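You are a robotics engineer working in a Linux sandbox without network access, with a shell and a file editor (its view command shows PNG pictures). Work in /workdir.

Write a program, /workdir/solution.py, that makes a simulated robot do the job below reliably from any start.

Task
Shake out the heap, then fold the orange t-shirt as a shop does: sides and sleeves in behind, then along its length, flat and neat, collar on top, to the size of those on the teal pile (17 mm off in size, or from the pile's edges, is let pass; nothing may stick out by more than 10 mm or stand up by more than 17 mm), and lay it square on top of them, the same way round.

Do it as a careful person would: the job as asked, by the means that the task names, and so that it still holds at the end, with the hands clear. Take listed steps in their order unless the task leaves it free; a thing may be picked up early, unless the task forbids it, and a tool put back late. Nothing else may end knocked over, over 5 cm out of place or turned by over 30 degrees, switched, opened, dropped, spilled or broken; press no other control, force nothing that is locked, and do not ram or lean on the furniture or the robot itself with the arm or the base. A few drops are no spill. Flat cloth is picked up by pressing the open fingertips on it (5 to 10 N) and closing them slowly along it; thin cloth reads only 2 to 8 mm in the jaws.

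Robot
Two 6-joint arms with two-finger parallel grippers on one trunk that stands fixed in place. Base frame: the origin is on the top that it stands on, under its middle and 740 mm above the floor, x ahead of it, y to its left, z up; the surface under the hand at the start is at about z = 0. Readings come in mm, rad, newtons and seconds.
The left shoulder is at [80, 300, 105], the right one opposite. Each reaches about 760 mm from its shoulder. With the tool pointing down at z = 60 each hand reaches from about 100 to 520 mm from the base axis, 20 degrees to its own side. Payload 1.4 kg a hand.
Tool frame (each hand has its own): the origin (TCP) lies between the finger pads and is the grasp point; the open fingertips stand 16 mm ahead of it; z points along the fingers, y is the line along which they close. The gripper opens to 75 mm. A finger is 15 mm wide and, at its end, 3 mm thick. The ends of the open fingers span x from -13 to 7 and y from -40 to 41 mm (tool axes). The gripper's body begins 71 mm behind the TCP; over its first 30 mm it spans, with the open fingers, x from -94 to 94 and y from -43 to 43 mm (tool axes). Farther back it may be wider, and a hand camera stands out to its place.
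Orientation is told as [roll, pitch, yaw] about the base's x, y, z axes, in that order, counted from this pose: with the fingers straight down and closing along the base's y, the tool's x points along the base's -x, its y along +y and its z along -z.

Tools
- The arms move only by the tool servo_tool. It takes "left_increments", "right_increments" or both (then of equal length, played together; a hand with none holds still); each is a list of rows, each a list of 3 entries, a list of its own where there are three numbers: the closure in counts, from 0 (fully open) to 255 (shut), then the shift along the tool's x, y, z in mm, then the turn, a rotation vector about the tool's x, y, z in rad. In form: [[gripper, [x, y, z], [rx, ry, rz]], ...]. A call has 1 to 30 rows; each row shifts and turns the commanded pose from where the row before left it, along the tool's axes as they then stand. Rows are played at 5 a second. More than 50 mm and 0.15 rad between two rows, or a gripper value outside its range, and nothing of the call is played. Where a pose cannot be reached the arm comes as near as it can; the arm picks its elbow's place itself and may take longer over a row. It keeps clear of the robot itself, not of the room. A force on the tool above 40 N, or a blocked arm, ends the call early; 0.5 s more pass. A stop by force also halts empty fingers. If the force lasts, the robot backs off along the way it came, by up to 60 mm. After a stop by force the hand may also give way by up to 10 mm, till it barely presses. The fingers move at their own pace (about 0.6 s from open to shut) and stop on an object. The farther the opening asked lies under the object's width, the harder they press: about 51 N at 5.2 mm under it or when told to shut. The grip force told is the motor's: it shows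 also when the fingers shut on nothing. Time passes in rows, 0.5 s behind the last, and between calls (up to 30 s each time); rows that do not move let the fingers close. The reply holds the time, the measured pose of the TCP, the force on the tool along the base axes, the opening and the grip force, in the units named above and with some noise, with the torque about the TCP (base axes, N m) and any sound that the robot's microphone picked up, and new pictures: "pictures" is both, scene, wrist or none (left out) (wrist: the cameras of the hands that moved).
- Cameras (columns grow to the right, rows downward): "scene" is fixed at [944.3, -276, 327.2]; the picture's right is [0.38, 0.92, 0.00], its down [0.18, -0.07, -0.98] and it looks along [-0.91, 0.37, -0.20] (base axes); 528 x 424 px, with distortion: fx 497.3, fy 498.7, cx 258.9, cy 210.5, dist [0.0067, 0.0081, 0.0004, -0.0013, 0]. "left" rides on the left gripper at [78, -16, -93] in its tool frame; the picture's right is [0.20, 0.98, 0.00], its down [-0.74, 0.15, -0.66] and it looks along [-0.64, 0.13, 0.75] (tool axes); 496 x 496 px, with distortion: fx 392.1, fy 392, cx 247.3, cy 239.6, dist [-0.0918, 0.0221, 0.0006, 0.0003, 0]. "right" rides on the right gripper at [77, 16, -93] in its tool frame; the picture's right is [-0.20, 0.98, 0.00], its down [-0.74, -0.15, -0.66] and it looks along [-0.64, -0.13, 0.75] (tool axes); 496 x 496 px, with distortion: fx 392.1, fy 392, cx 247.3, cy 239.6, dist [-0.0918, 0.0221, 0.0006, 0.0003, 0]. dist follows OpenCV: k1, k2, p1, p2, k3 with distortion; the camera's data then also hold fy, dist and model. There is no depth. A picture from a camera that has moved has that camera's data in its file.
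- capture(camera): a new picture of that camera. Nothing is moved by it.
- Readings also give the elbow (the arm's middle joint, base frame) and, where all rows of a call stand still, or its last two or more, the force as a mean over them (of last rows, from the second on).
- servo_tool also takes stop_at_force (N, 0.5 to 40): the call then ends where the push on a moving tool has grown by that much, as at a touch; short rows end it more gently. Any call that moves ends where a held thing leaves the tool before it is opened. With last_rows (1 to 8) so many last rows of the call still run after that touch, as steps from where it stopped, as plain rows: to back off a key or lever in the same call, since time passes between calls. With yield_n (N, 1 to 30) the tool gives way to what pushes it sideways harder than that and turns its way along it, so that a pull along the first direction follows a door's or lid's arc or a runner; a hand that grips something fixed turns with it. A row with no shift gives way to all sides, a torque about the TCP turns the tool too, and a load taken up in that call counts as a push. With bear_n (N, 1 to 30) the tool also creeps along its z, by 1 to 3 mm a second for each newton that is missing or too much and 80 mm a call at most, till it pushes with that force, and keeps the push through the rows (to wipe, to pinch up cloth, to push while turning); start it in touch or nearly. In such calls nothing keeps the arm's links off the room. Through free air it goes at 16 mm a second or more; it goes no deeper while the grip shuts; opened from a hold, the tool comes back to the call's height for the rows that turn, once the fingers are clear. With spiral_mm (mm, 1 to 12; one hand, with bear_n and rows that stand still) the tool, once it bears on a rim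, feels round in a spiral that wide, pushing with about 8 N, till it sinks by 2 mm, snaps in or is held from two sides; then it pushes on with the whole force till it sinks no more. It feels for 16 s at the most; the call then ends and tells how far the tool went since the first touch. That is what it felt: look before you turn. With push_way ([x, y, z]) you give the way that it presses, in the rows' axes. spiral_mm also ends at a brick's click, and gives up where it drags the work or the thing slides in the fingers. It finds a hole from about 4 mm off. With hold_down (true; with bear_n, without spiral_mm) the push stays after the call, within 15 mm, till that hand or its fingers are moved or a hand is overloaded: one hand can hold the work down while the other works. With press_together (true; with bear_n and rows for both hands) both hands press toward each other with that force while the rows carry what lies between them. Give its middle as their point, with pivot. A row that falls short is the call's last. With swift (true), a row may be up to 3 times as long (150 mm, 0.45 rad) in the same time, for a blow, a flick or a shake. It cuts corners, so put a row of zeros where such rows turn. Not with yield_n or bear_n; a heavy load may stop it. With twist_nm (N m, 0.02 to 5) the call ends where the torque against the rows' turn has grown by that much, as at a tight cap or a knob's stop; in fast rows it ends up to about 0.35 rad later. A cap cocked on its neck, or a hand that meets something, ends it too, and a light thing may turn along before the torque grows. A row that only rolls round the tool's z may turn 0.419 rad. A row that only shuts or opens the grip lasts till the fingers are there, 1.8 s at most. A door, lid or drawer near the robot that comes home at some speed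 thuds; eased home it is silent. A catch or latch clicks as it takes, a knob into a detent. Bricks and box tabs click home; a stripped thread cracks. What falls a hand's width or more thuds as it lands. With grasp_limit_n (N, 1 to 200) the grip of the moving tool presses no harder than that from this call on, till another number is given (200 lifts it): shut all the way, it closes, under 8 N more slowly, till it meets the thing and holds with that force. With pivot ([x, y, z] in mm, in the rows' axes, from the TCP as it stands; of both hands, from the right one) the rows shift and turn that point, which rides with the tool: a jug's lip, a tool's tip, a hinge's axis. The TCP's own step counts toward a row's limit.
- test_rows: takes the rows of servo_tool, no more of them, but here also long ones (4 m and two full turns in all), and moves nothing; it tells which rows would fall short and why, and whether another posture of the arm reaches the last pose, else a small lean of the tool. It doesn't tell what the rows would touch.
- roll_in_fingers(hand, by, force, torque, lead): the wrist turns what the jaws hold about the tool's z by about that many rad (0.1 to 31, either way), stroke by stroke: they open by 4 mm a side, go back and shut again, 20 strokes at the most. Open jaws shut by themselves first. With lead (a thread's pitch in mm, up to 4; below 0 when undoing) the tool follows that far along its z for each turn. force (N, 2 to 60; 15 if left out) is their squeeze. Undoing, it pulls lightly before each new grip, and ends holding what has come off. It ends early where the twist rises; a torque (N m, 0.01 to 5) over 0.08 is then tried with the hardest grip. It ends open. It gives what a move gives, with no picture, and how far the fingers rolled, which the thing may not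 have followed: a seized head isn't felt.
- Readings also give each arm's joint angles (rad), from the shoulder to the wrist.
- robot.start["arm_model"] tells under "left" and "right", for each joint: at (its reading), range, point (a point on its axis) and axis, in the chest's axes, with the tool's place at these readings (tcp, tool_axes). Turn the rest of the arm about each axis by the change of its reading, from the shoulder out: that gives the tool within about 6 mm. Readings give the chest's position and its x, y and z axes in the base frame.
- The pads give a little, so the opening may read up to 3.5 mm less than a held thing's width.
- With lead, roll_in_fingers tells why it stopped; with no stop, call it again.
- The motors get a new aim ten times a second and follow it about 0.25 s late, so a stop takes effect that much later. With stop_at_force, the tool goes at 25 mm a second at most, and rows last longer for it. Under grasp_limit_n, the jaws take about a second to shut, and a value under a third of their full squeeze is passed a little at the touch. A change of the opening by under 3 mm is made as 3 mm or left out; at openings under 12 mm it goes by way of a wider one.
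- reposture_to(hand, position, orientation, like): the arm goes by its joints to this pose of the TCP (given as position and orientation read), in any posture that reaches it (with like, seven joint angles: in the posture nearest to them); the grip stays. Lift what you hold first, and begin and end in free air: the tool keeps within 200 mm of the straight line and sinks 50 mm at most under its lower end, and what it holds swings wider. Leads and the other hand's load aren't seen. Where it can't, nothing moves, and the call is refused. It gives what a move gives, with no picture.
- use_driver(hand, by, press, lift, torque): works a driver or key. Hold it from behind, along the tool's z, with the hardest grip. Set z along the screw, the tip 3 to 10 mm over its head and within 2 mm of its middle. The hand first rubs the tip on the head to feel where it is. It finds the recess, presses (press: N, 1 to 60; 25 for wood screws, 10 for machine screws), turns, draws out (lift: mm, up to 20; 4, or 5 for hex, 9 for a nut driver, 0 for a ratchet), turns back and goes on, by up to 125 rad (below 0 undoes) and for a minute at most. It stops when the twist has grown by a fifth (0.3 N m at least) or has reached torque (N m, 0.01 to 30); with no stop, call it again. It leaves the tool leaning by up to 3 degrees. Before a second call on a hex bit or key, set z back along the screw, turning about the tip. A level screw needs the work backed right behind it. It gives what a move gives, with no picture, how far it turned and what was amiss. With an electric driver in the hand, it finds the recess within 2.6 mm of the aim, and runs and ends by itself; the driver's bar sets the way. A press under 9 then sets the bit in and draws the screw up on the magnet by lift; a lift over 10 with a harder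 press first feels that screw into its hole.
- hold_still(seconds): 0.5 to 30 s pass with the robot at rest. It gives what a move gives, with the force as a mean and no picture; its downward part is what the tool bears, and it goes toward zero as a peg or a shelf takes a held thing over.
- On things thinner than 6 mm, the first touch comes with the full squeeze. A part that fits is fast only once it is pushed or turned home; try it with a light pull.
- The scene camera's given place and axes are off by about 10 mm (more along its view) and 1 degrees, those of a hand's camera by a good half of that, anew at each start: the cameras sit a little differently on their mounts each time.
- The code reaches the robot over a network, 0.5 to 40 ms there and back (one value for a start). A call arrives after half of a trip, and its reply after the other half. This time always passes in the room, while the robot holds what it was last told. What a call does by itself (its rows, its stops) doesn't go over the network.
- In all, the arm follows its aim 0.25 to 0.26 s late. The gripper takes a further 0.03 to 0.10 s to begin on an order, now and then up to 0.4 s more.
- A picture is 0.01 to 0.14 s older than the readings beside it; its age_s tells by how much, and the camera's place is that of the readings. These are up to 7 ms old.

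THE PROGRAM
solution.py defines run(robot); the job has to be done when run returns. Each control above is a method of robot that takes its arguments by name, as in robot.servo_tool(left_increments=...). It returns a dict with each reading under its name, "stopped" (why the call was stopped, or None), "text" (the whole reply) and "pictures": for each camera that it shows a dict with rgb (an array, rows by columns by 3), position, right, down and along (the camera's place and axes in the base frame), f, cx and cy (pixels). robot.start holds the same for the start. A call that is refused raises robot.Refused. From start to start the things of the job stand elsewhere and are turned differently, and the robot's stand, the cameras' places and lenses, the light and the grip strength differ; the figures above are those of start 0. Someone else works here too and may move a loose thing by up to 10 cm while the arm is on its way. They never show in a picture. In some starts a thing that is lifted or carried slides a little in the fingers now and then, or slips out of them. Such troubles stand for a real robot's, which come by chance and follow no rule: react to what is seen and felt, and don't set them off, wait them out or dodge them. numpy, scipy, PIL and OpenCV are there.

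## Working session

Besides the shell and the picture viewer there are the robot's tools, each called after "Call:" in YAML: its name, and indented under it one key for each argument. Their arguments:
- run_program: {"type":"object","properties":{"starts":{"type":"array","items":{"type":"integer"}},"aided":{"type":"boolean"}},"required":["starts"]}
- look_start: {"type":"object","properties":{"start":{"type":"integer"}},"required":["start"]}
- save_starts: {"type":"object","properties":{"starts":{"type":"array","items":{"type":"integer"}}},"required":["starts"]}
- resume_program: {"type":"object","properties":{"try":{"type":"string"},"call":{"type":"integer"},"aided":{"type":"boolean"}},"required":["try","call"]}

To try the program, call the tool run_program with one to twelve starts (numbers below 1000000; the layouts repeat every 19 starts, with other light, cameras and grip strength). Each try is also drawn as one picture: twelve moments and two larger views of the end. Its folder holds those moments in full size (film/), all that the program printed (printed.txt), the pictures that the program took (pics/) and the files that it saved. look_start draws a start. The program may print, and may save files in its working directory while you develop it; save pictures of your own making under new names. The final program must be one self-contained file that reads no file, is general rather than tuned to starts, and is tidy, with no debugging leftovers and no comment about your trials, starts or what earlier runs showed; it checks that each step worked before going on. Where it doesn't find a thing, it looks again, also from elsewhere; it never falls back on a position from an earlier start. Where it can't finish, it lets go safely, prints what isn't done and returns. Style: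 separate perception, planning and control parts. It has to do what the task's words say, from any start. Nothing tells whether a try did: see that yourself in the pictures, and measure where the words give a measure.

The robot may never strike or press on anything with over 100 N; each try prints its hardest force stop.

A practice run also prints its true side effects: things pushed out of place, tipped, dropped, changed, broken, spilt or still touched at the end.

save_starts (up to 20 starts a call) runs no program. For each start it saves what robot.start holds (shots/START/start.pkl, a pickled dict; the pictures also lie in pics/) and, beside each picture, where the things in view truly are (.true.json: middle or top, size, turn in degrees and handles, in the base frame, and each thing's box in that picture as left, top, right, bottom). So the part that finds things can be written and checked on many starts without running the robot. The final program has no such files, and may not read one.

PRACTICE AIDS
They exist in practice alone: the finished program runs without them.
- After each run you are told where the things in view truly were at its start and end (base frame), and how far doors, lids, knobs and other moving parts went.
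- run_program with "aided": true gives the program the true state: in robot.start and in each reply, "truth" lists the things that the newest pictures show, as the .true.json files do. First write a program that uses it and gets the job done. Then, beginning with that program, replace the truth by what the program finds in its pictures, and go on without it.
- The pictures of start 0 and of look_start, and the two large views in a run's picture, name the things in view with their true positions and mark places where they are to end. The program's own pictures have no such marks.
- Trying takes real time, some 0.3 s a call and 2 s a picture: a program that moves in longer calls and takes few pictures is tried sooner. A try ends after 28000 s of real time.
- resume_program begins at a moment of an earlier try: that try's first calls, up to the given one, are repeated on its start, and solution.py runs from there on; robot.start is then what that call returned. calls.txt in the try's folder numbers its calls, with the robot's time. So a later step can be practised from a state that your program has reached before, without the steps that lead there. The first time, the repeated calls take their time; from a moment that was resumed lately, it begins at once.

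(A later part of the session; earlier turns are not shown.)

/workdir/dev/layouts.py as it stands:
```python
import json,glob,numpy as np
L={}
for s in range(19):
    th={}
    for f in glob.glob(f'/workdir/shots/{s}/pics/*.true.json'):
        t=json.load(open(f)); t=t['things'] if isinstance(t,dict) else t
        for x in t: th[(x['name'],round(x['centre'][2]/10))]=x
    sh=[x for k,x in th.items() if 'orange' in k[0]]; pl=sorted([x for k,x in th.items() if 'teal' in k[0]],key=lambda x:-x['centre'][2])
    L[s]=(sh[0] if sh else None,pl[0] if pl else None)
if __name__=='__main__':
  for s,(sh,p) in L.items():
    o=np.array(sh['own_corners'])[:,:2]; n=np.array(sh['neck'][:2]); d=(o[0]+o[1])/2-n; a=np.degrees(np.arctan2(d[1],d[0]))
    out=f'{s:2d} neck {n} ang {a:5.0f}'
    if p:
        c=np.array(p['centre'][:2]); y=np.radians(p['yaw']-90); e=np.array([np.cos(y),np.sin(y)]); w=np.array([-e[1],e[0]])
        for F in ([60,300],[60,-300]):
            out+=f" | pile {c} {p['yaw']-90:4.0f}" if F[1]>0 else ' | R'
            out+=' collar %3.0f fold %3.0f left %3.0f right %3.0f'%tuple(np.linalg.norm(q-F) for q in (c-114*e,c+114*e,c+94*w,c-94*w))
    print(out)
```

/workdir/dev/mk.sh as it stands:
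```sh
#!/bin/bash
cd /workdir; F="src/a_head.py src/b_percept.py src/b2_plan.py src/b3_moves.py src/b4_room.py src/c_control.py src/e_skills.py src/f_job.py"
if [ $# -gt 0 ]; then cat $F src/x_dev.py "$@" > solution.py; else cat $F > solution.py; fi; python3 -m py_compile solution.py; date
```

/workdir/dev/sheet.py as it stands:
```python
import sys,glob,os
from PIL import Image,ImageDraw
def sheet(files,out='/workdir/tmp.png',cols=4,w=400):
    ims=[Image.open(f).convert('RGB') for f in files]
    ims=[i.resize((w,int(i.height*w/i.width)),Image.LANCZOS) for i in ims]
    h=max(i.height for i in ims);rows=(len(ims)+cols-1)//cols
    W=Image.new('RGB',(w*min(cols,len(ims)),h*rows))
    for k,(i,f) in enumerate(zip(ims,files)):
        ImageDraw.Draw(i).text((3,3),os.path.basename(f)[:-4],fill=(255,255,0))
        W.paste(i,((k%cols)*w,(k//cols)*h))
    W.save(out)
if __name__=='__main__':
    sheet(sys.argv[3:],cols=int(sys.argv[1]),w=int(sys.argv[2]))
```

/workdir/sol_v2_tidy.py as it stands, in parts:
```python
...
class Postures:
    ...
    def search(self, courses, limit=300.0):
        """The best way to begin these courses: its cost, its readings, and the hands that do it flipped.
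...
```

View /workdir/tmp.png

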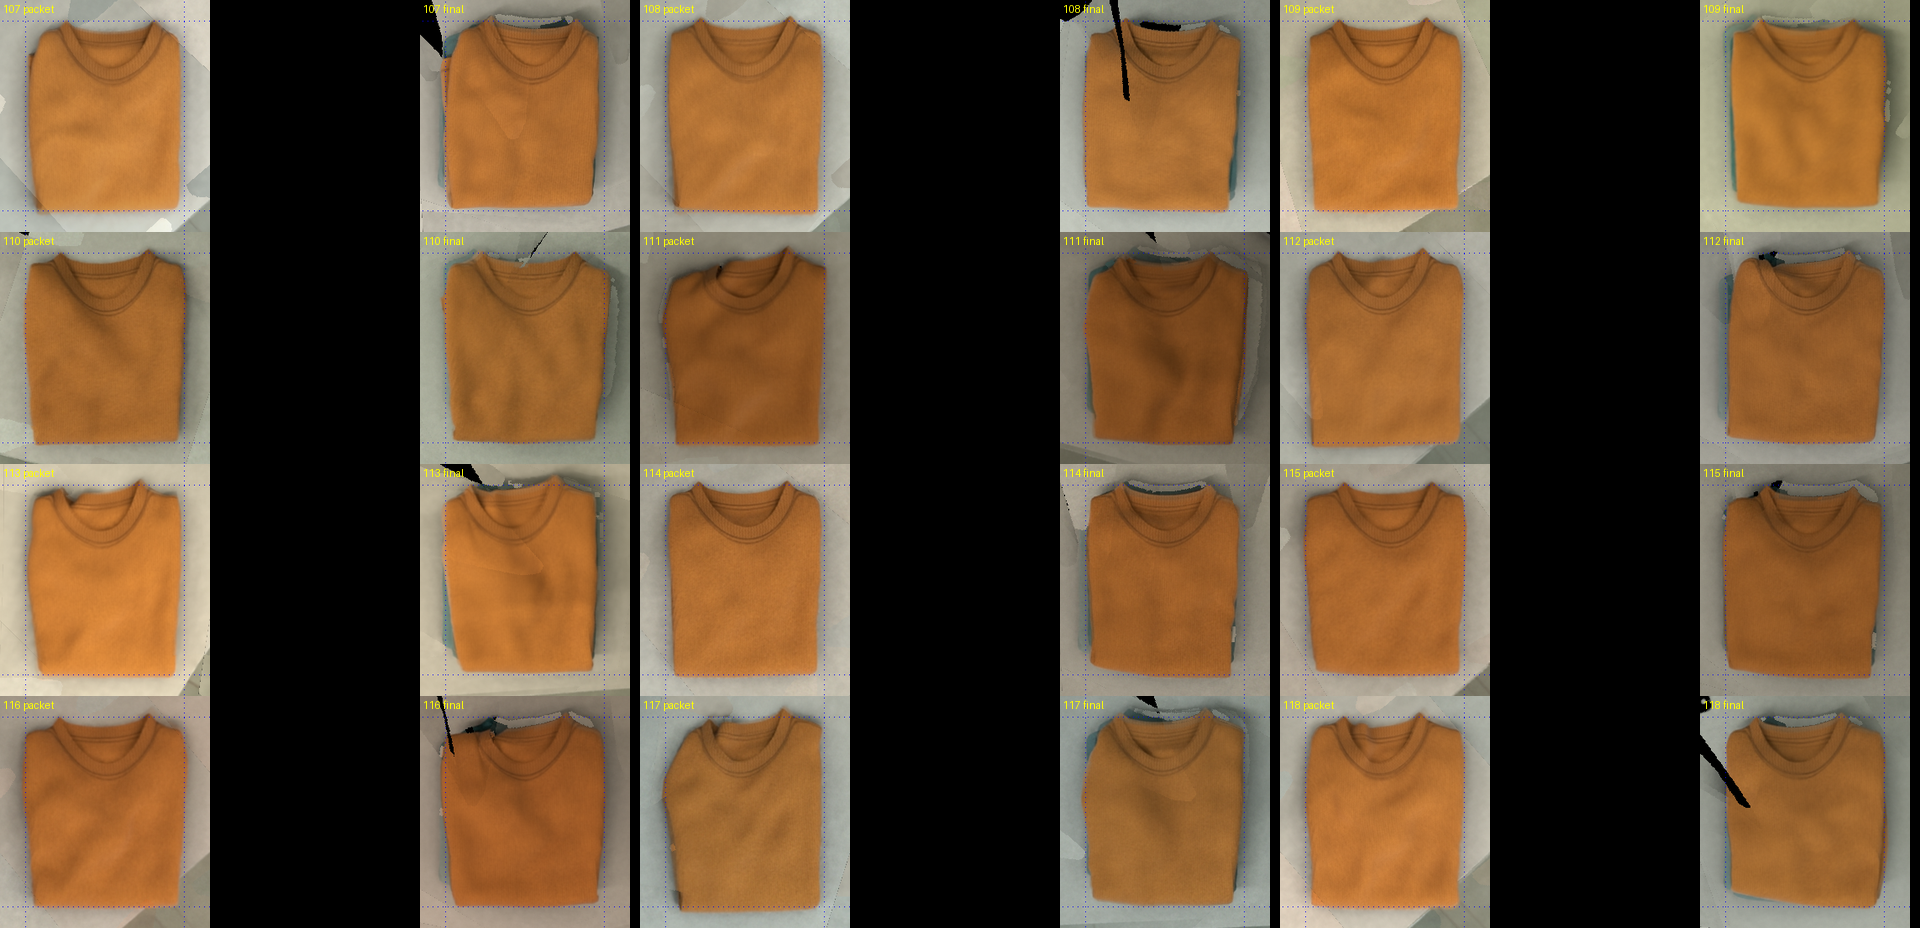

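```bash
cd /workdir; R=runs/063_start107; awk '/step 2/,/step 3/' $R/log.txt | cut -c1-190 | grep -v "look_from<look_at"; R=runs/063_start108; awk '/step 2/,/step 3/' $R/log.txt | cut -c1-190 | grep -v "look_from<look_at"; F=""; for s in 107 108 111 113 117 118; do F="$F $(ls runs/063_start$s/v*_shirt.png | tail -1)"; done; python3 dev/sheet.py 3 600 $F
```

```text
R == step 2 folding in a side and its sleeve at call 103 t 134 real 176
  [104] travel<park<prepare          t=139.7 real=182 l aim[282.6 403.9 194.8] off[1.3 0.7 1.6] z[ 21  10 -97] F[1.4 1.  1. ] e=1.58 w=75.0 
R   plan ['fold_side', 'run'] 17 ['right']
  [105] travel<look_from<take_sleeve_over t=141.6 real=184 r aim[ 173.  -219.6   57. ] off[1.1 1.1 2.9] z[-34 -17 -92] F[1.4 0.1 0.8] e=2.14 w=75.0 
  [106] look_from<take_sleeve_over<fold_side t=142.3 real=185 r aim[ 173.  -219.6   57. ] off[0.6 0.7 2.7] z[-35 -17 -92] F[-0.5  0.4  0.1] e=2.14 w=75.0 
  [107] look_from<take_sleeve_over<fold_side t=143.0 real=187 r aim[ 173.  -219.6   57. ] off[0.6 0.7 2.7] z[-35 -17 -92] F[ 0.9 -0.4  0.8] e=2.14 w=75.0 
R   sleeve [-2. -2.] 0.0 0.94
  [108] move<descend<pinch           t=144.4 real=189 r aim[ 174.  -227.8   16. ] off[-1.8 -0.3  2. ] z[-51 -25 -82] F[-0.9 -0.6  0.1] e=2.15 w=28.9 
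  [109] move<pinch<take_sleeve_over  t=145.2 real=193 r aim[ 175.2 -227.7    2. ] off[-4.7 -1.9  8.6] z[-54 -26 -80] F[-0.5 -0.2  3.2] e=2.15 w=28.7 
  [110] move<pinch<take_sleeve_over  t=146.1 real=200 r aim[ 193.9 -218.   -20.2] off[-22.  -11.5  28.5] z[-54 -27 -80] F[-1.3 -0.3  7.4] e=2.15 w=28.7 
  [111] move<pinch<take_sleeve_over  t=148.0 real=217 r aim[ 182.5 -198.2  -17.5] off[-17.3 -18.9  25.9] z[-49 -28 -82] F[ 2.  -1.3  7.5] e=2.16 w=3.0 
R   pinch 111 [75.0, 3.0]
  [112] follow<take_sleeve_over<fold_side t=152.1 real=255 r aim[182.4  47.7  14. ] off[ 3.  -1.7  2.2] z[-65  -5 -76] F[-0.8 -2.4  0.2] e=1.36 w=3.0 
  [113] let_go<take_sleeve_over<fold_side t=153.2 real=265 r aim[182.4  47.7  14. ] off[ 1.7 -1.   3.1] z[-65  -5 -76] F[ 0.7 -0.7  1.3] e=1.36 w=34.0 
  [114] follow<let_go<take_sleeve_over t=154.9 real=275 r aim[201.7  71.4  79.5] off[ 0.8  0.6 -4.4] z[-74  25 -63] F[ 0.1 -0.1  0. ] e=1.39 w=34.0 
  [118] travel<park<look_at          t=160.7 real=282 r aim[ 282.9 -400.9  194.9] off[ 1.4  0.9 -0.7] z[ 20  -7 -98] F[-0.5  0.4 -0.5] e=1.60 w=74.9 
  [122] travel<park<pat              t=167.2 real=291 l aim[282.6 403.9 194.8] off[ 1.  -0.5  3.3] z[ 22  10 -97] F[ 0.1 -0.4 -0.9] e=1.58 w=75.0 
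  [123] travel<pat<press_side        t=169.1 real=295 r aim[ 495.8 -106.8   48. ] off[ 4.3 -0.6  0.4] z[   8    4 -100] F[-4.3 -0.9 -1. ] e=0.62 w=19.9 
  [127] pat<press_side<fold_side     t=190.8 real=425 r aim[251.4  -0.7  48. ] off[ 0.6 -2.6 -5.2] z[   0    1 -100] F[ 0.4  0.3 -1.6] e=1.52 w=19.9 
R   side True 84.5 -12.5
R == step 3 folding in a side and its sleeve at call 127 t 191 real 425
R == step 2 folding in a side and its sleeve at call 139 t 201 real 273
R   plan ['fold_side', 'run'] 8 ['right']
  [140] travel<look_from<take_sleeve_over t=204.9 real=277 r aim[ 236.6 -245.3   57. ] off[ 1.3  1.4 -0.4] z[  -1    0 -100] F[-0.2  0.4 -0.1] e=2.17 w=75.1 
  [141] look_from<take_sleeve_over<fold_side t=205.7 real=278 r aim[ 236.6 -245.3   57. ] off[ 0.8  1.1 -0.8] z[  -1    0 -100] F[0.  0.3 1. ] e=2.17 w=75.1 
  [142] look_from<take_sleeve_over<fold_side t=206.4 real=280 r aim[ 236.6 -245.3   57. ] off[ 0.8  1.1 -0.8] z[  -1    0 -100] F[0.5 1.1 0.3] e=2.17 w=75.1 
R   sleeve [-1.  1.] 0.0 0.93
  [143] move<descend<pinch           t=207.8 real=281 r aim[ 240.  -250.1   16. ] off[2.3 0.1 1.5] z[-10  -7 -99] F[-0.3 -0.9  0.8] e=2.21 w=29.2 
  [144] move<pinch<take_sleeve_over  t=208.6 real=284 r aim[ 238.4 -250.1    2. ] off[3.2 0.1 3.2] z[-12 -10 -99] F[0.2 0.  3.8] e=2.22 w=29.2 
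  [145] move<pinch<take_sleeve_over  t=209.5 real=291 r aim[ 244.9 -247.4   -6.4] off[-2.7 -2.  10.6] z[-11  -9 -99] F[-0.5  0.1 10.3] e=2.22 w=29.2 
  [146] move<pinch<take_sleeve_over  t=211.5 real=315 r aim[ 235.1 -227.4   -8.5] off[ -0.5 -13.   13. ] z[-16 -18 -97] F[ 0.9 -2.   9.7] e=2.18 w=4.3 
R   pinch 146 [75.1, 4.3]
  [147] follow<take_sleeve_over<fold_side t=215.3 real=364 r aim[196.8  14.1  14. ] off[ 3.1 -3.4  1.4] z[-33 -23 -92] F[-0.1 -1.1  0.3] e=1.41 w=4.1 
  [148] let_go<take_sleeve_over<fold_side t=216.4 real=374 r aim[196.8  14.1  14. ] off[ 3.9 -1.4  1.2] z[-33 -23 -92] F[-0.7 -0.9  0.2] e=1.40 w=34.0 
  [149] follow<let_go<take_sleeve_over t=218.2 real=384 r aim[210.4  40.7  78.7] off[-0.1  1.8 -4.3] z[-34   0 -94] F[ 0.6 -0.5 -1.3] e=1.34 w=34.0 
  [153] travel<park<look_at          t=223.8 real=391 r aim[ 275.6 -410.4  198. ] off[ 2.4  1.7 -1.3] z[ 21 -18 -96] F[ 0.6 -0.1  0. ] e=1.60 w=75.1 
  [157] travel<park<pat              t=230.4 real=399 l aim[285.4 412.4 199.7] off[ 1.2 -0.8  0.4] z[ 29   9 -95] F[ 0.4 -0.2  0.9] e=1.59 w=75.1 
  [158] travel<pat<press_side        t=232.8 real=401 r aim[530.7 -60.4  48. ] off[ 0.1  0.1 -0.2] z[ 26  13 -96] F[-3.  -1.  -1.5] e=0.53 w=20.2 
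  [162] pat<press_side<fold_side     t=254.7 real=516 r aim[269.5 -13.1  48. ] off[-0.6 -0.6 -6.9] z[   1    1 -100] F[-0.8  0.4  0. ] e=1.52 w=20.2 
R   side True 84.5 -2.5
R == step 3 folding in a side and its sleeve at call 162 t 255 real 516
```

View /workdir/tmp.png

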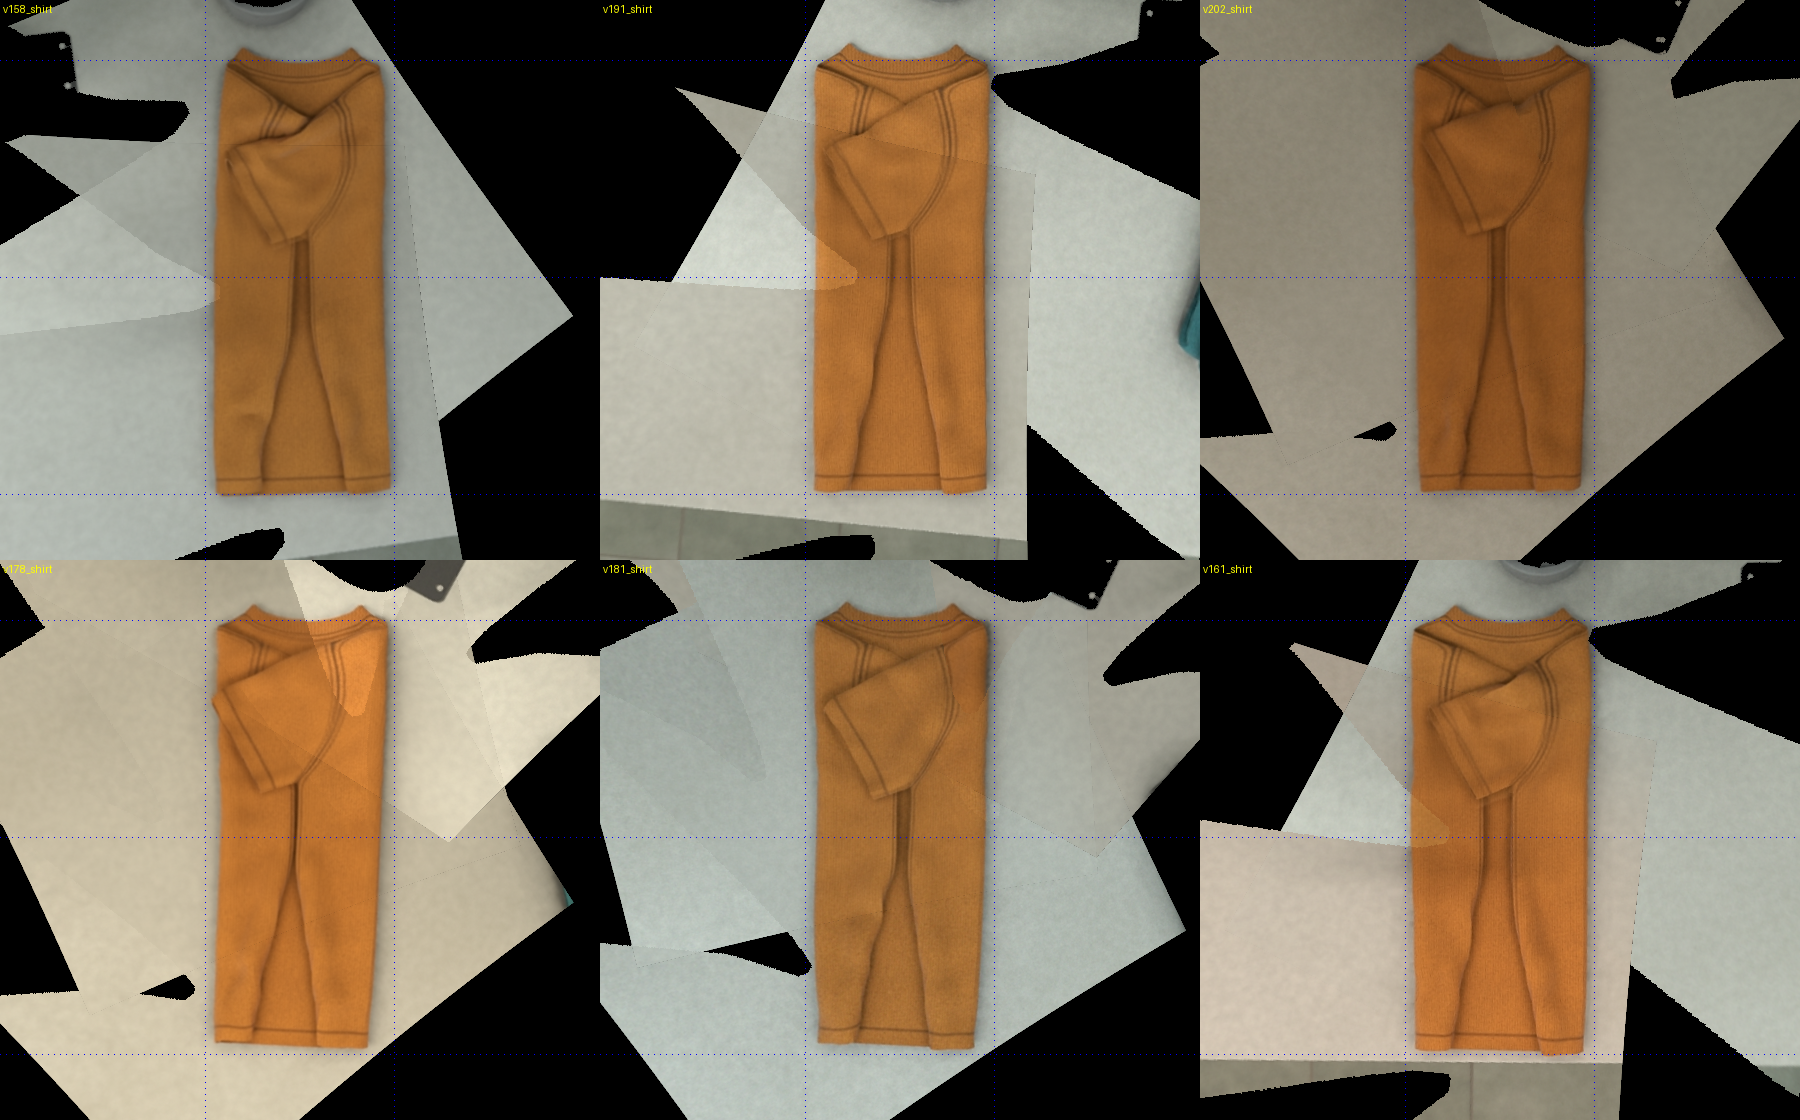

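```bash
cd /workdir; cat > dev/t14.py <<'EOF'
import glob,re,numpy as np
rows=[]
for d in sorted(glob.glob('runs/05[4-5]_*')+glob.glob('runs/06[0136]_*')):
    try: L=open(d+'/log.txt').read()
    except: continue
    plans=re.findall(r"R   plan \['fold_side', 'run'\] (\d+)",L)
    tilts=[]; lines=L.split('\n')
    for i,l in enumerate(lines):
        if l.startswith('R   pinch'):
            z=np.array(re.search(r'z\[([^\]]*)\]',lines[i-2]).group(1).split(),float); tilts.append((round(float(np.degrees(np.arccos(-z[2]/np.linalg.norm(z))))),lines[i-1].split('w=')[1].strip(),lines[i-1].split('e=')[1][:4]))
    m=re.search(r'R shirt \d+ \S+ \[-1, 1\] (.*)',L)
    if not m or len(plans)<2: continue
    e=np.array(eval(m.group(1)))
    nsl=len(re.findall('R slide',L.split('== step 4')[0]))
    rows.append((int(plans[0]),d[5:],tilts[0],int(e[:3,0].mean()),int(e[-3:,0].mean()),'|',plans[1],tilts[1],int(e[:3,1].mean()),int(e[-3:,1].mean()),'slides',nsl))
for r in sorted(rows): print(*r)
EOF
python3 dev/t14.py
```

```text
5 055_start86 (6, '3.0', '2.24') -84 -84 | 11 (20, '2.4', '2.26') 86 85 slides 1
5 060_start86 (6, '2.8', '2.24') -85 -85 | 11 (20, '2.4', '2.25') 89 86 slides 1
6 054_start86 (10, '3.2', '2.21') -85 -82 | 11 (22, '3.2', '2.21') 91 84 slides 1
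6 061_start86 (8, '3.2', '2.23') -86 -85 | 11 (20, '2.4', '2.24') 90 85 slides 1
6 061_start90 (0, '4.5', '2.24') -84 -84 | 4 (1, '5.9', '1.15') 89 84 slides 2
8 054_start79 (22, '4.0', '0.69') -84 -80 | 11 (26, '4.3', '2.13') 83 83 slides 1
8 055_start79 (22, '3.0', '0.70') -84 -82 | 11 (23, '4.3', '2.13') 85 84 slides 1
8 060_start79 (12, '4.3', '0.79') -74 -80 | 11 (25, '4.0', '2.13') 81 83 slides 1
8 061_start79 (11, '4.3', '0.80') -77 -81 | 11 (24, '4.0', '2.13') 84 83 slides 1
8 063_start108 (8, '4.3', '2.18') -83 -82 | 7 (16, '4.1', '0.97') 86 83 slides 1
8 063_start117 (22, '4.2', '0.71') -83 -74 | 12 (26, '4.0', '2.12') 84 82 slides 1
9 055_start77 (5, '3.1', '2.17') -84 -83 | 10 (11, '3.4', '2.18') 87 82 slides 1
9 060_start77 (5, '3.1', '2.17') -82 -85 | 10 (20, '2.9', '0.73') 88 89 slides 1
10 054_start76 (23, '3.2', '1.05') -86 -87 | 8 (6, '3.8', '2.20') 87 86 slides 1
10 055_start63 (19, '4.3', '2.15') -84 -83 | 5 (8, '5.0', '0.94') 88 80 slides 1
10 055_start76 (23, '4.1', '1.04') -90 -85 | 13 (28, '4.1', '0.64') 88 82 slides 1
10 055_start88 (28, '3.4', '2.15') -83 -84 | 15 (23, '2.9', '2.15') 85 85 slides 1
10 060_start62 (20, '3.9', '2.14') -86 -81 | 12 (27, '3.5', '0.89') 84 84 slides 0
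10 060_start63 (19, '4.0', '2.15') -81 -85 | 5 (8, '4.0', '1.00') 88 88 slides 1
10 060_start74 (23, '2.9', '0.72') -84 -85 | 10 (21, '2.9', '2.14') 87 85 slides 0
10 060_start76 (23, '3.8', '1.04') -89 -81 | 8 (9, '4.3', '2.19') 88 81 slides 1
10 060_start88 (28, '3.2', '2.16') -85 -84 | 14 (24, '3.2', '2.15') 84 84 slides 1
10 061_start64 (26, '3.8', '2.16') -83 -84 | 15 (29, '4.2', '0.75') 84 84 slides 0
10 061_start68 (19, '4.1', '2.17') -84 -88 | 4 (3, '3.5', '0.98') 84 85 slides 1
10 063_start112 (24, '2.9', '0.71') -83 -85 | 10 (20, '3.6', '2.13') 84 85 slides 0
10 063_start114 (25, '3.9', '2.23') -83 -81 | 9 (12, '3.1', '2.17') 82 82 slides 1
11 054_start77 (20, '2.9', '2.14') -84 -81 | 4 (1, '3.9', '1.02') 87 81 slides 1
11 054_start84 (24, '2.8', '0.80') -86 -84 | 9 (1, '4.6', '2.25') 86 84 slides 0
11 054_start85 (28, '3.8', '2.15') -82 -81 | 13 (22, '2.9', '2.14') 82 80 slides 0
11 055_start84 (24, '3.8', '0.77') -85 -84 | 9 (0, '3.7', '2.25') 86 84 slides 0
11 055_start85 (27, '3.8', '2.15') -83 -77 | 13 (22, '2.6', '2.14') 82 80 slides 0
11 061_start63 (20, '3.6', '2.15') -82 -87 | 5 (9, '4.0', '1.00') 86 89 slides 1
11 061_start84 (23, '2.8', '0.78') -86 -83 | 9 (1, '4.1', '2.25') 84 86 slides 0
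11 061_start88 (28, '3.6', '2.16') -84 -82 | 15 (24, '3.5', '2.15') 84 83 slides 1
11 063_start115 (23, '3.8', '2.13') -84 -84 | 5 (10, '3.1', '0.82') 86 83 slides 1
12 054_start88 (30, '3.5', '2.16') -83 -85 | 13 (23, '3.6', '2.15') 85 84 slides 1
13 055_start90 (21, '3.8', '2.17') -84 -80 | 4 (1, '1.8', '1.20') 91 80 slides 2
13 060_start59 (25, '2.9', '2.15') -84 -84 | 10 (24, '4.0', '1.17') 88 83 slides 0
13 060_start90 (22, '3.8', '2.17') -82 -81 | 4 (1, '4.2', '1.20') 85 82 slides 2
13 063_start111 (34, '4.2', '0.55') -85 -76 | 11 (27, '3.2', '2.20') 84 83 slides 2
13 063_start116 (23, '3.8', '2.14') -86 -83 | 11 (24, '4.2', '1.09') 88 84 slides 0
14 054_start91 (26, '4.5', '2.17') -85 -87 | 7 (17, '3.8', '1.24') 86 87 slides 0
14 054_start92 (33, '3.7', '0.53') -85 -75 | 11 (28, '4.2', '2.16') 87 81 slides 1
14 055_start91 (26, '4.5', '2.17') -90 -91 | 7 (18, '5.2', '1.23') 92 90 slides 0
14 055_start92 (33, '3.7', '0.55') -84 -72 | 11 (27, '3.1', '2.16') 87 81 slides 1
14 060_start91 (25, '4.9', '2.17') -90 -95 | 7 (19, '4.2', '1.24') 92 90 slides 0
14 060_start92 (33, '4.0', '0.54') -83 -72 | 11 (27, '3.1', '2.16') 86 82 slides 1
14 061_start91 (26, '3.1', '2.17') -88 -89 | 8 (19, '4.2', '1.22') 88 88 slides 0
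14 061_start92 (33, '3.5', '0.53') -87 -75 | 11 (27, '4.0', '2.15') 87 80 slides 1
14 063_start110 (23, '3.8', '2.17') -84 -83 | 7 (16, '2.7', '1.23') 87 84 slides 0
14 063_start113 (32, '2.8', '0.56') -81 -79 | 10 (21, '3.0', '2.16') 85 74 slides 1
16 054_start80 (20, '2.7', '2.15') -78 -82 | 6 (14, '3.9', '1.03') 83 82 slides 0
16 055_start80 (20, '2.7', '2.15') -82 -82 | 6 (13, '3.1', '1.05') 86 82 slides 0
16 061_start80 (21, '2.7', '2.15') -85 -82 | 6 (14, '3.1', '1.05') 86 84 slides 0
17 063_start107 (37, '3.0', '2.16') -78 -82 | 8 (14, '2.7', '2.17') 81 84 slides 0
17 063_start109 (27, '3.4', '2.15') -79 -83 | 4 (1, '3.7', '1.19') 86 83 slides 2
17 063_start118 (21, '3.4', '2.15') -86 -84 | 11 (14, '3.6', '2.15') 87 82 slides 0
18 054_start94 (37, '3.4', '0.54') -80 -82 | 11 (18, '4.2', '2.17') 83 81 slides 0
18 061_start94 (38, '3.4', '0.56') -78 -82 | 10 (19, '3.9', '2.16') 84 84 slides 0
```

```bash
cd /workdir; grep -c "R FAIL" runs/05[45]_*/log.txt runs/06[013]_*/log.txt | grep -v ":0"; for r in 061_start86 060_start86 055_start86; do grep -B5 -A5 "R FAIL" runs/$r/log.txt | cut -c1-250; echo; done; grep -B6 -A3 UNSTEADY runs/063_start109/log.txt | cut -c1-200 | head -30
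```

```text
runs/054_start79/log.txt:1
runs/054_start90/log.txt:4
runs/055_start86/log.txt:1
runs/060_start86/log.txt:1
runs/061_start86/log.txt:1
  [95] move<fold_in_half<run        t=219.3 real=592 l aim[509.2  96.7  26. ] off[-2.8 -1.1  2. ] z[ 13 -90 -42] F[-1.2 -0.2 -0.1] e=1.49 w=3.6 
  [95] move<fold_in_half<run        t=219.3 real=592 r aim[533.7 -60.   26. ] off[2.9 3.1 7.4] z[-13  91 -40] F[-4.3  0.2  0.2] e=0.65 w=3.4 
  [96] move<slip_out<fold_in_half   t=222.1 real=612 l aim[502.4 140.8 113.9] off[-0.6 -0.3 -7.1] z[ 15 -90 -41] F[ 2.1  0.5 -0.2] e=1.35 w=26.0 
  [96] move<slip_out<fold_in_half   t=222.1 real=612 r aim[ 540.5 -104.2  113.9] off[ 21.    3.6 -24.9] z[  0  92 -38] F[-21.6   4.3  -7.3] e=0.64 w=26.0 
  [97] travel<park<look_at          t=224.4 real=613 r aim[ 319.  -415.6  187.7] off[0. 0. 0.] z[ 26  -8 -96] F[ 1.6 -1.6  0.8] e=1.58 w=75.0 FAIL stopped in row 6 (right hand): the arm was blocked; the commanded pose is now the measured one []
R FAIL 97 travel<park<look_at stopped in row 6 (right hand): the arm was blocked; the commanded pose is now the measured one []
R anchor 98 right set() [-1.4  1.4 -1.8] -0.464, -0.082, 0.0, 1.564, 1.302, 1.557, -0.028]|right_elbow: [58.2, -299.0, 367.8]|chest position: [-0.1, -0.1, 104.8]|chest axes: [[1.0, 0.0, 0.0], [0.0, 1.0, 0.0], [0.0, 0.0, 1.0]]|stops so far: 1
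  [99] singly<travel<park           t=226.1 real=615 r aim[ 285.  -395.6  191.3] off[-3.1 -1.1  1.9] z[ 16  -4 -99] F[ 1.3 -0.6  2. ] e=1.59 w=75.0 
  [100] singly<travel<park           t=227.0 real=616 r aim[ 285.  -395.6  191.3] off[-0.6 -2.4  1.9] z[ 16  -4 -99] F[ 0.8 -0.5 -0.2] e=1.59 w=75.0 
  [101] travel<look_from<look_at     t=229.2 real=617 l aim[395.4  34.2 277.4] off[  6.1  -0.6 -13.8] z[ 14 -48 -87] F[ 0.2  0.2 -0.9] e=1.03 w=75.0 
  [102] look_from<look_at<look_over  t=229.9 real=619 l aim[395.4  34.2 277.4] off[  5.8  -0.5 -13. ] z[ 14 -48 -87] F[-0.4  0.7 -0.5] e=1.03 w=75.0 

  [95] move<fold_in_half<run        t=220.8 real=914 l aim[501.2  94.4  26. ] off[ 0.6 -1.6  3.7] z[ 15 -90 -41] F[-1.6 -0.4 -0.1] e=1.56 w=2.4 
  [95] move<fold_in_half<run        t=220.8 real=914 r aim[525.7 -58.8  26. ] off[2.  3.4 5. ] z[-14  90 -40] F[-4.   0.3  0.7] e=0.73 w=3.0 
  [96] move<slip_out<fold_in_half   t=223.7 real=929 l aim[493.9 138.5 113.9] off[-0.8 -1.3 -6.4] z[ 16 -90 -42] F[ 2.2  0.7 -0.1] e=1.42 w=26.4 
  [96] move<slip_out<fold_in_half   t=223.7 real=929 r aim[ 533.  -102.9  113.9] off[ 30.5   4.1 -19.3] z[  0  92 -39] F[-19.2   3.9  -6.5] e=0.62 w=26.0 
  [97] travel<park<look_at          t=225.9 real=932 r aim[ 321.1 -416.5  190.4] off[0. 0. 0.] z[ 26  -9 -96] F[ 1.6 -1.7  0.9] e=1.57 w=75.0 FAIL stopped in row 6 (right hand): the arm was blocked; the commanded pose is now the measured one []
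R FAIL 97 travel<park<look_at stopped in row 6 (right hand): the arm was blocked; the commanded pose is now the measured one []
R anchor 98 right set() [ 0.8  0.  -2.2] [-0.463, -0.079, 0.0, 1.553, 1.292, 1.56, -0.024]|right_elbow: [59.2, -300.0, 367.8]|chest position: [-0.1, -0.1, 104.8]|chest axes: [[1.0, 0.0, 0.0], [0.0, 1.0, 0.0], [0.0, 0.0, 1.0]]|stops so far: 1
  [99] singly<travel<park           t=227.6 real=933 r aim[ 285.  -395.6  191.3] off[-2.5 -2.2  2.5] z[ 16  -4 -99] F[ 1.3 -0.5  2. ] e=1.59 w=75.0 
  [100] singly<travel<park           t=228.6 real=934 r aim[ 285.  -395.6  191.3] off[-0.9 -3.   2.5] z[ 17  -5 -99] F[ 0.7 -0.4 -0.1] e=1.59 w=75.0 
  [101] travel<look_from<look_at     t=230.8 real=936 l aim[394.4  33.6 277.4] off[  5.8  -1.5 -13.6] z[ 14 -48 -87] F[ 1.2 -0.1  0. ] e=1.03 w=74.8 
  [102] look_from<look_at<look_over  t=231.5 real=938 l aim[394.4  33.6 277.4] off[  5.8  -1.5 -13.6] z[ 14 -48 -87] F[ 0.   0.6 -0.1] e=1.03 w=74.8 

  [95] move<fold_in_half<run        t=217.1 real=733 l aim[498.9  93.8  26. ] off[-1.6 -0.8  2.3] z[ 15 -90 -41] F[-1.6 -0.2  0.1] e=1.59 w=2.0 
  [95] move<fold_in_half<run        t=217.1 real=733 r aim[524.9 -57.3  26. ] off[0.9 3.8 5.3] z[-15  90 -40] F[-2.1  0.3  0.2] e=0.72 w=2.4 
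  [96] move<slip_out<fold_in_half   t=219.9 real=752 l aim[491.3 137.9 113.9] off[-1.8 -0.7 -7.3] z[ 16 -90 -42] F[ 0.3 -0.8 -2. ] e=1.46 w=25.6 
  [96] move<slip_out<fold_in_half   t=219.9 real=752 r aim[ 532.5 -101.4  113.9] off[ 30.5   5.3 -10. ] z[  0  92 -39] F[-9.6  2.4 -4.6] e=0.58 w=25.4 
  [97] travel<park<look_at          t=222.1 real=754 r aim[ 315.1 -413.4  189.8] off[0. 0. 0.] z[ 25  -8 -96] F[ 0.3 -0.3  1.6] e=1.58 w=74.8 FAIL stopped in row 6 (right hand): the arm was blocked; the commanded pose is now the measured one []
R FAIL 97 travel<park<look_at stopped in row 6 (right hand): the arm was blocked; the commanded pose is now the measured one []
R anchor 98 right set() [-2.6  1.7  0.8] [-0.463, -0.108, 0.0, 1.569, 1.312, 1.56, -0.024]|right_elbow: [53.0, -296.1, 367.8]|chest position: [-0.1, -0.1, 104.8]|chest axes: [[1.0, 0.0, 0.0], [0.0, 1.0, 0.0], [0.0, 0.0, 1.0]]|stops so far: 1
  [99] singly<travel<park           t=223.8 real=755 r aim[ 285.  -395.6  191.3] off[-1.2 -2.1  1.5] z[ 16  -4 -99] F[ 0.9 -1.6  2.4] e=1.59 w=74.8 
  [100] singly<travel<park           t=224.7 real=756 r aim[ 285.  -395.6  191.3] off[-0.8 -2.4  1.5] z[ 17  -4 -99] F[ 0.3 -0.5  1.1] e=1.59 w=74.8 
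  [101] travel<look_from<look_at     t=226.9 real=758 l aim[395.8  34.5 277.4] off[  3.1  -0.7 -11.4] z[ 15 -48 -86] F[-0.4 -1.1 -1.3] e=1.04 w=75.0 
  [102] look_from<look_at<look_over  t=227.7 real=760 l aim[395.8  34.5 277.4] off[  3.1  -0.7 -11.4] z[ 15 -48 -86] F[-0.3 -0.4 -0.7] e=1.04 w=75.0 

  [26] travel<look_from<look_at     t=31.7 real=41 r aim[213.7 -16.1 278.8] off[0.  2.7 1.4] z[  1  49 -87] F[1.3 0.  0.5] e=1.44 w=75.1 
  [27] look_from<look_at<study      t=32.4 real=42 r aim[213.7 -16.1 278.8] off[-0.2  2.   0.7] z[  1  49 -87] F[0.9 1.  1.2] e=1.44 w=75.1 
  [28] look_from<look_at<study      t=33.2 real=44 r aim[213.7 -16.1 278.8] off[-0.2  2.   0.7] z[  1  49 -87] F[0.3 0.2 0.9] e=1.44 w=75.1 
  [29] travel<look_from<look_at     t=37.3 real=47 r aim[223.9 -98.8 287.7] off[-0.9  1.   0.1] z[ 47  30 -83] F[1.2 0.1 1.4] e=1.64 w=75.1 
  [30] look_from<look_at<study      t=38.1 real=49 r aim[223.9 -98.8 287.7] off[-0.9  1.   0.1] z[ 47  30 -83] F[0.1 0.3 1.4] e=1.64 w=75.1 
  [31] look_from<look_at<study      t=38.9 real=50 r aim[223.9 -98.8 287.7] off[-0.9  1.   0.1] z[ 47  30 -83] F[0.8 0.7 0.5] e=1.64 w=75.1 
R   UNSTEADY 31 650 77211
  [32] look_from<look_at<study      t=39.6 real=52 r aim[223.9 -98.8 287.7] off[-1.   0.9 -0.6] z[ 47  30 -83] F[0.  0.1 0.5] e=1.65 w=75.1 
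R   UNSTEADY 32 649 76868
  [33] look_from<look_at<study      t=40.4 real=53 r aim[223.9 -98.8 287.7] off[-1.   0.9 -0.6] z[ 47  30 -83] F[ 0.8 -0.4  0.4] e=1.65 w=75.1 
R   UNSTEADY 33 429 76964
  [34] travel<look_from<look_at     t=42.2 real=55 r aim[ 460.7 -322.1  287.3] off[-2.3 -2.3  2.9] z[ 44 -28 -85] F[-1.  -0.8 -1.9] e=1.13 w=75.1 
  [35] look_from<look_at<study      t=43.0 real=57 r aim[ 460.7 -322.1  287.3] off[-2.3 -2.3  2.9] z[ 44 -28 -85] F[-1.6 -0.3 -1. ] e=1.13 w=75.1 
  [36] look_from<look_at<study      t=43.8 real=58 r aim[ 460.7 -322.1  287.3] off[-2.3 -2.3  2.9] z[ 44 -28 -85] F[-0.7 -0.1 -1.8] e=1.13 w=75.1 
--
  [257] look_from<look_at<look_over  t=506.2 real=1241 r aim[393.3 -95.6 280.3] off[ 1.6 -1.1 -2.7] z[ 24  40 -88] F[ 0.4 -0.1  0.7] e=1.16 w=75.1 
  [258] look_from<look_at<look_over  t=507.0 real=1242 r aim[393.3 -95.6 280.3] off[ 1.4 -1.2 -3.3] z[ 24  40 -88] F[1.2 0.7 0.8] e=1.16 w=75.1 
   match (450,-100,5.77) 0.94 0.9
  [259] travel<look_from<look_at     t=511.1 real=1245 r aim[ 300.5 -198.4  274.6] off[ 0.3 -0.2 -0.2] z[ 53   0 -85] F[ 0.8 -0.1  0.9] e=1.68 w=75.1 
  [260] look_from<look_at<fill_in    t=511.9 real=1246 r aim[ 300.5 -198.4  274.6] off[ 0.3 -0.2 -0.2] z[ 53   0 -85] F[0.3 0.3 0.5] e=1.68 w=75.1 
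  [261] look_from<look_at<fill_in    t=512.7 real=1247 r aim[ 300.5 -198.4  274.6] off[ 0.3 -0.2 -0.2] z[ 53   0 -85] F[-0.1  0.3 -0.3] e=1.68 w=75.1 
R   UNSTEADY 261 242 34299
  [262] look_from<look_at<fill_in    t=513.4 real=1248 r aim[ 300.5 -198.4  274.6] off[ 0.3 -0.2 -0.2] z[ 53   0 -85] F[ 0.4 -0.3 -0.3] e=1.68 w=75.1 
  [263] travel<park<look_at          t=517.5 real=1251 r aim[ 279.7 -408.1  196.4] off[-1.9 -2.  -0.5] z[ 21 -14 -97] F[-0.2  0.2  0.2] e=1.60 w=75.1 
  [264] travel<look_from<look_at     t=519.9 real=1252 l aim[380.4 -52.1 284.3] off[-0.5  2.9  3. ] z[ 14 -51 -85] F[ 0.7  0.8 -0.8] e=0.76 w=74.5 
```

```bash
cd /workdir; dev/mk.sh; python3 - <<'EOF'
import ast,re,collections
s=open('solution.py').read(); t=ast.parse(s)
defs=[]
for n in ast.walk(t):
    if isinstance(n,(ast.FunctionDef,ast.ClassDef)): defs.append(n.name)
    if isinstance(n,(ast.Module,ast.ClassDef)):
        for b in n.body:
            if isinstance(b,ast.Assign):
                defs+=[x.id for tg in b.targets for x in ast.walk(tg) if isinstance(x,ast.Name)]
for d in defs:
    if len(re.findall(r'\b'+d+r'\b',s))<2: print('unused',d)
for f in ast.walk(t):
    if isinstance(f,ast.FunctionDef):
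        st={x.id for x in ast.walk(f) if isinstance(x,ast.Name) and isinstance(x.ctx,ast.Store)}|{a.arg for a in f.args.args}
        ld={x.id for x in ast.walk(f) if isinstance(x,ast.Name) and isinstance(x.ctx,ast.Load)}
        u=st-ld-{'_','self','cls'}
        if u: print(f.name,u)
print(len(s.split('\n')), max(map(len,s.split('\n'))), [i+1 for i,l in enumerate(s.split('\n')) if len(l)>125])
print(re.findall(r'open\(|pickle|imwrite|truth|print\(',s))
EOF
grep -n "#" solution.py | cut -c1-170
```

```text
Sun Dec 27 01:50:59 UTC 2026
unused TOOL_X
unused run
1952 134 [972, 1312, 1461, 1522, 1573, 1591, 1647, 1649, 1766, 1771, 1904]
['print(', 'print(', 'print(', 'print(', 'print(']
12:TIP = np.array([0.0, 0.0, 16.0])        # the point between the fingertips, tool axes
20:# ---------------------------------------------------------------- geometry
122:    FLEX = np.array([0, 0.0010, 0.0025, 0.0035, 0.005, 0.007])     # rad for each N m of weight
123:    PLAY = 0.004                                                   # rad
125:    STIFFNESS = np.array([80.0, 80, 80, 10, 10, 10])               # N m for each rad
126:    REACH = 781.0                                                  # of the fingertips, from the foot
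127:    PARK = np.array([-0.45, -0.15, 1.6, 1.4, 1.57, 0.0])           # readings of an arm that is idle
132:        self.limits[1, 0] = -0.7            # the elbow stays off what is behind the robot
133:        self.limits[2, 0] = 0.45            # a straight arm follows its aim badly
191:# ---------------------------------------------------------------- perception
193:# Half of the garment's pattern in its own frame, from the hem's corner to the back of the neck.
198:PILE_RIM = 14.0, 11.0       # what the rounded edges add to the length and width of the pile's top
199:SEEN_TIPS = np.array([[3.5, -40.5, 18.0], [3.5, 40.5, 18.0]])    # the open tips' corners, tool axes
598:# ---------------------------------------------------------------- planning: postures
639:    WIDE = RADII + 40 * np.isin(np.arange(len(RADII)), (7, 8, 9))      # the other arm gives the elbow more room
808:# ---------------------------------------------------------------- planning: the hands' courses
881:    CUFF = np.array([119.0, 246.8])         # the place on the cuff's edge that is taken
960:    LEAD = np.array([6.5, -6.0])            # the packet settles short of where the hands lay it
961:    SHORT, PAST = -24.0, 8.0                # it is set down early and drawn on, which pulls out a collar that curls under
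962:    SHALLOWER = 0.045                       # an arm gets so much less far under it for each mm of its greater reach
963:    SWERVE = 0.003                          # rad by which it turns for each mm that one hand draws it
967:        half = min(packet.width, pile.width - 9) / 2 - inset        # its upper half may overhang the lower one
1108:# ---------------------------------------------------------------- planning: where the cloth should lie
1194:    if piece.length < 300:                  # the fingers stand on its two ridges, not in the groove between them
1220:# ---------------------------------------------------------------- control
1352:    WRISTS = (1.44, 1.2, 1.9), (1.44, 1.94, -1.9)               # rolled either way, the camera looks down
1354:    FREE_RAY = np.array([0.0, -0.25, 1.0])                      # the middle of what the fingers leave free
1558:        deepest = carry.BITE + carry.DEEPER         # the cloth's edge gives way at first, before it rides up
1654:# ---------------------------------------------------------------- the job
1666:        self.shirt, self.folded = None, []      # the shirt's frame and its folded sides, till it is folded in half
1667:        self.excess = 0.0                       # by which the side that was folded last came out too wide
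1679:    # ---- looking
1749:    # ---- bringing the cloth within reach
1794:    # ---- folding
1860:    # ---- stacking
1878:            beyond = place.at([0, 0], 0.06 * (place.angle - packet.frame.angle))    # the cloth lags behind the fingers
1912:        if short:                           # it lets go first, and the other one draws the shirt the rest of the way
```

```bash
cd /workdir; for n in 972 1312 1461 1522 1573 1591 1647 1649 1766 1771 1904; do sed -n "${n}p" solution.py; done; awk 'length>120' solution.py | wc -l
```

```text
        left, right = (np.linalg.norm(packet.frame.world([0, side * half]) - arms[hand].foot) for hand, side in SIDES.items())
        """Take empty hands through free air to these readings: together, or else singly and by way of their parking places."""
            goal = Goal(lifted(tip, 130), [(TOOL_Y, cross(UP, lifted(out, 0)), 50), (TOOL_Z, unit(lifted(0.42 * out, -1)), 50)])
        if not self.driver.travel(self.prepare(outline, height), {hand: goal.opening for hand, goal in first.items()}, lowest):
            away = replace(wide, u=wide.u - out * np.sin(wide.toe + wide.skew), v=wide.v + out * np.cos(wide.toe + wide.skew),
                goal = Goal(lifted(point, z), [(TOOL_Y, cross(UP, lifted(unit(point - arm.foot), 0)), 60), (TOOL_Z, -UP, 20)])
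            driver.follow({hand: driver.straight(hand, lifted(tip, min(tip[2], PILE_TOP + 25)), 8) for hand, tip in tips.items()})
            driver.follow({hand: driver.straight(hand, driver.aimed(hand)[0] - 45 * driver.aimed(hand)[1][:, 2], 5) for hand in tips})
            place = self.room.best_place(self.shirt, outline, np.linspace(-0.3, 0.3, 7), np.arange(-160, 161, 20), strains, 20.0)
            self.shirt = self.slide_to(Piece(self.shirt.at(middle), *(high - low)), place.at(middle), CLOTH_Z, 6.0).at(-middle)
        up, over, near = carry.slack(carry.held, carry.HEIGHT), carry.slack(early, carry.HEIGHT), carry.slack(early, PILE_TOP + 60)
28
```

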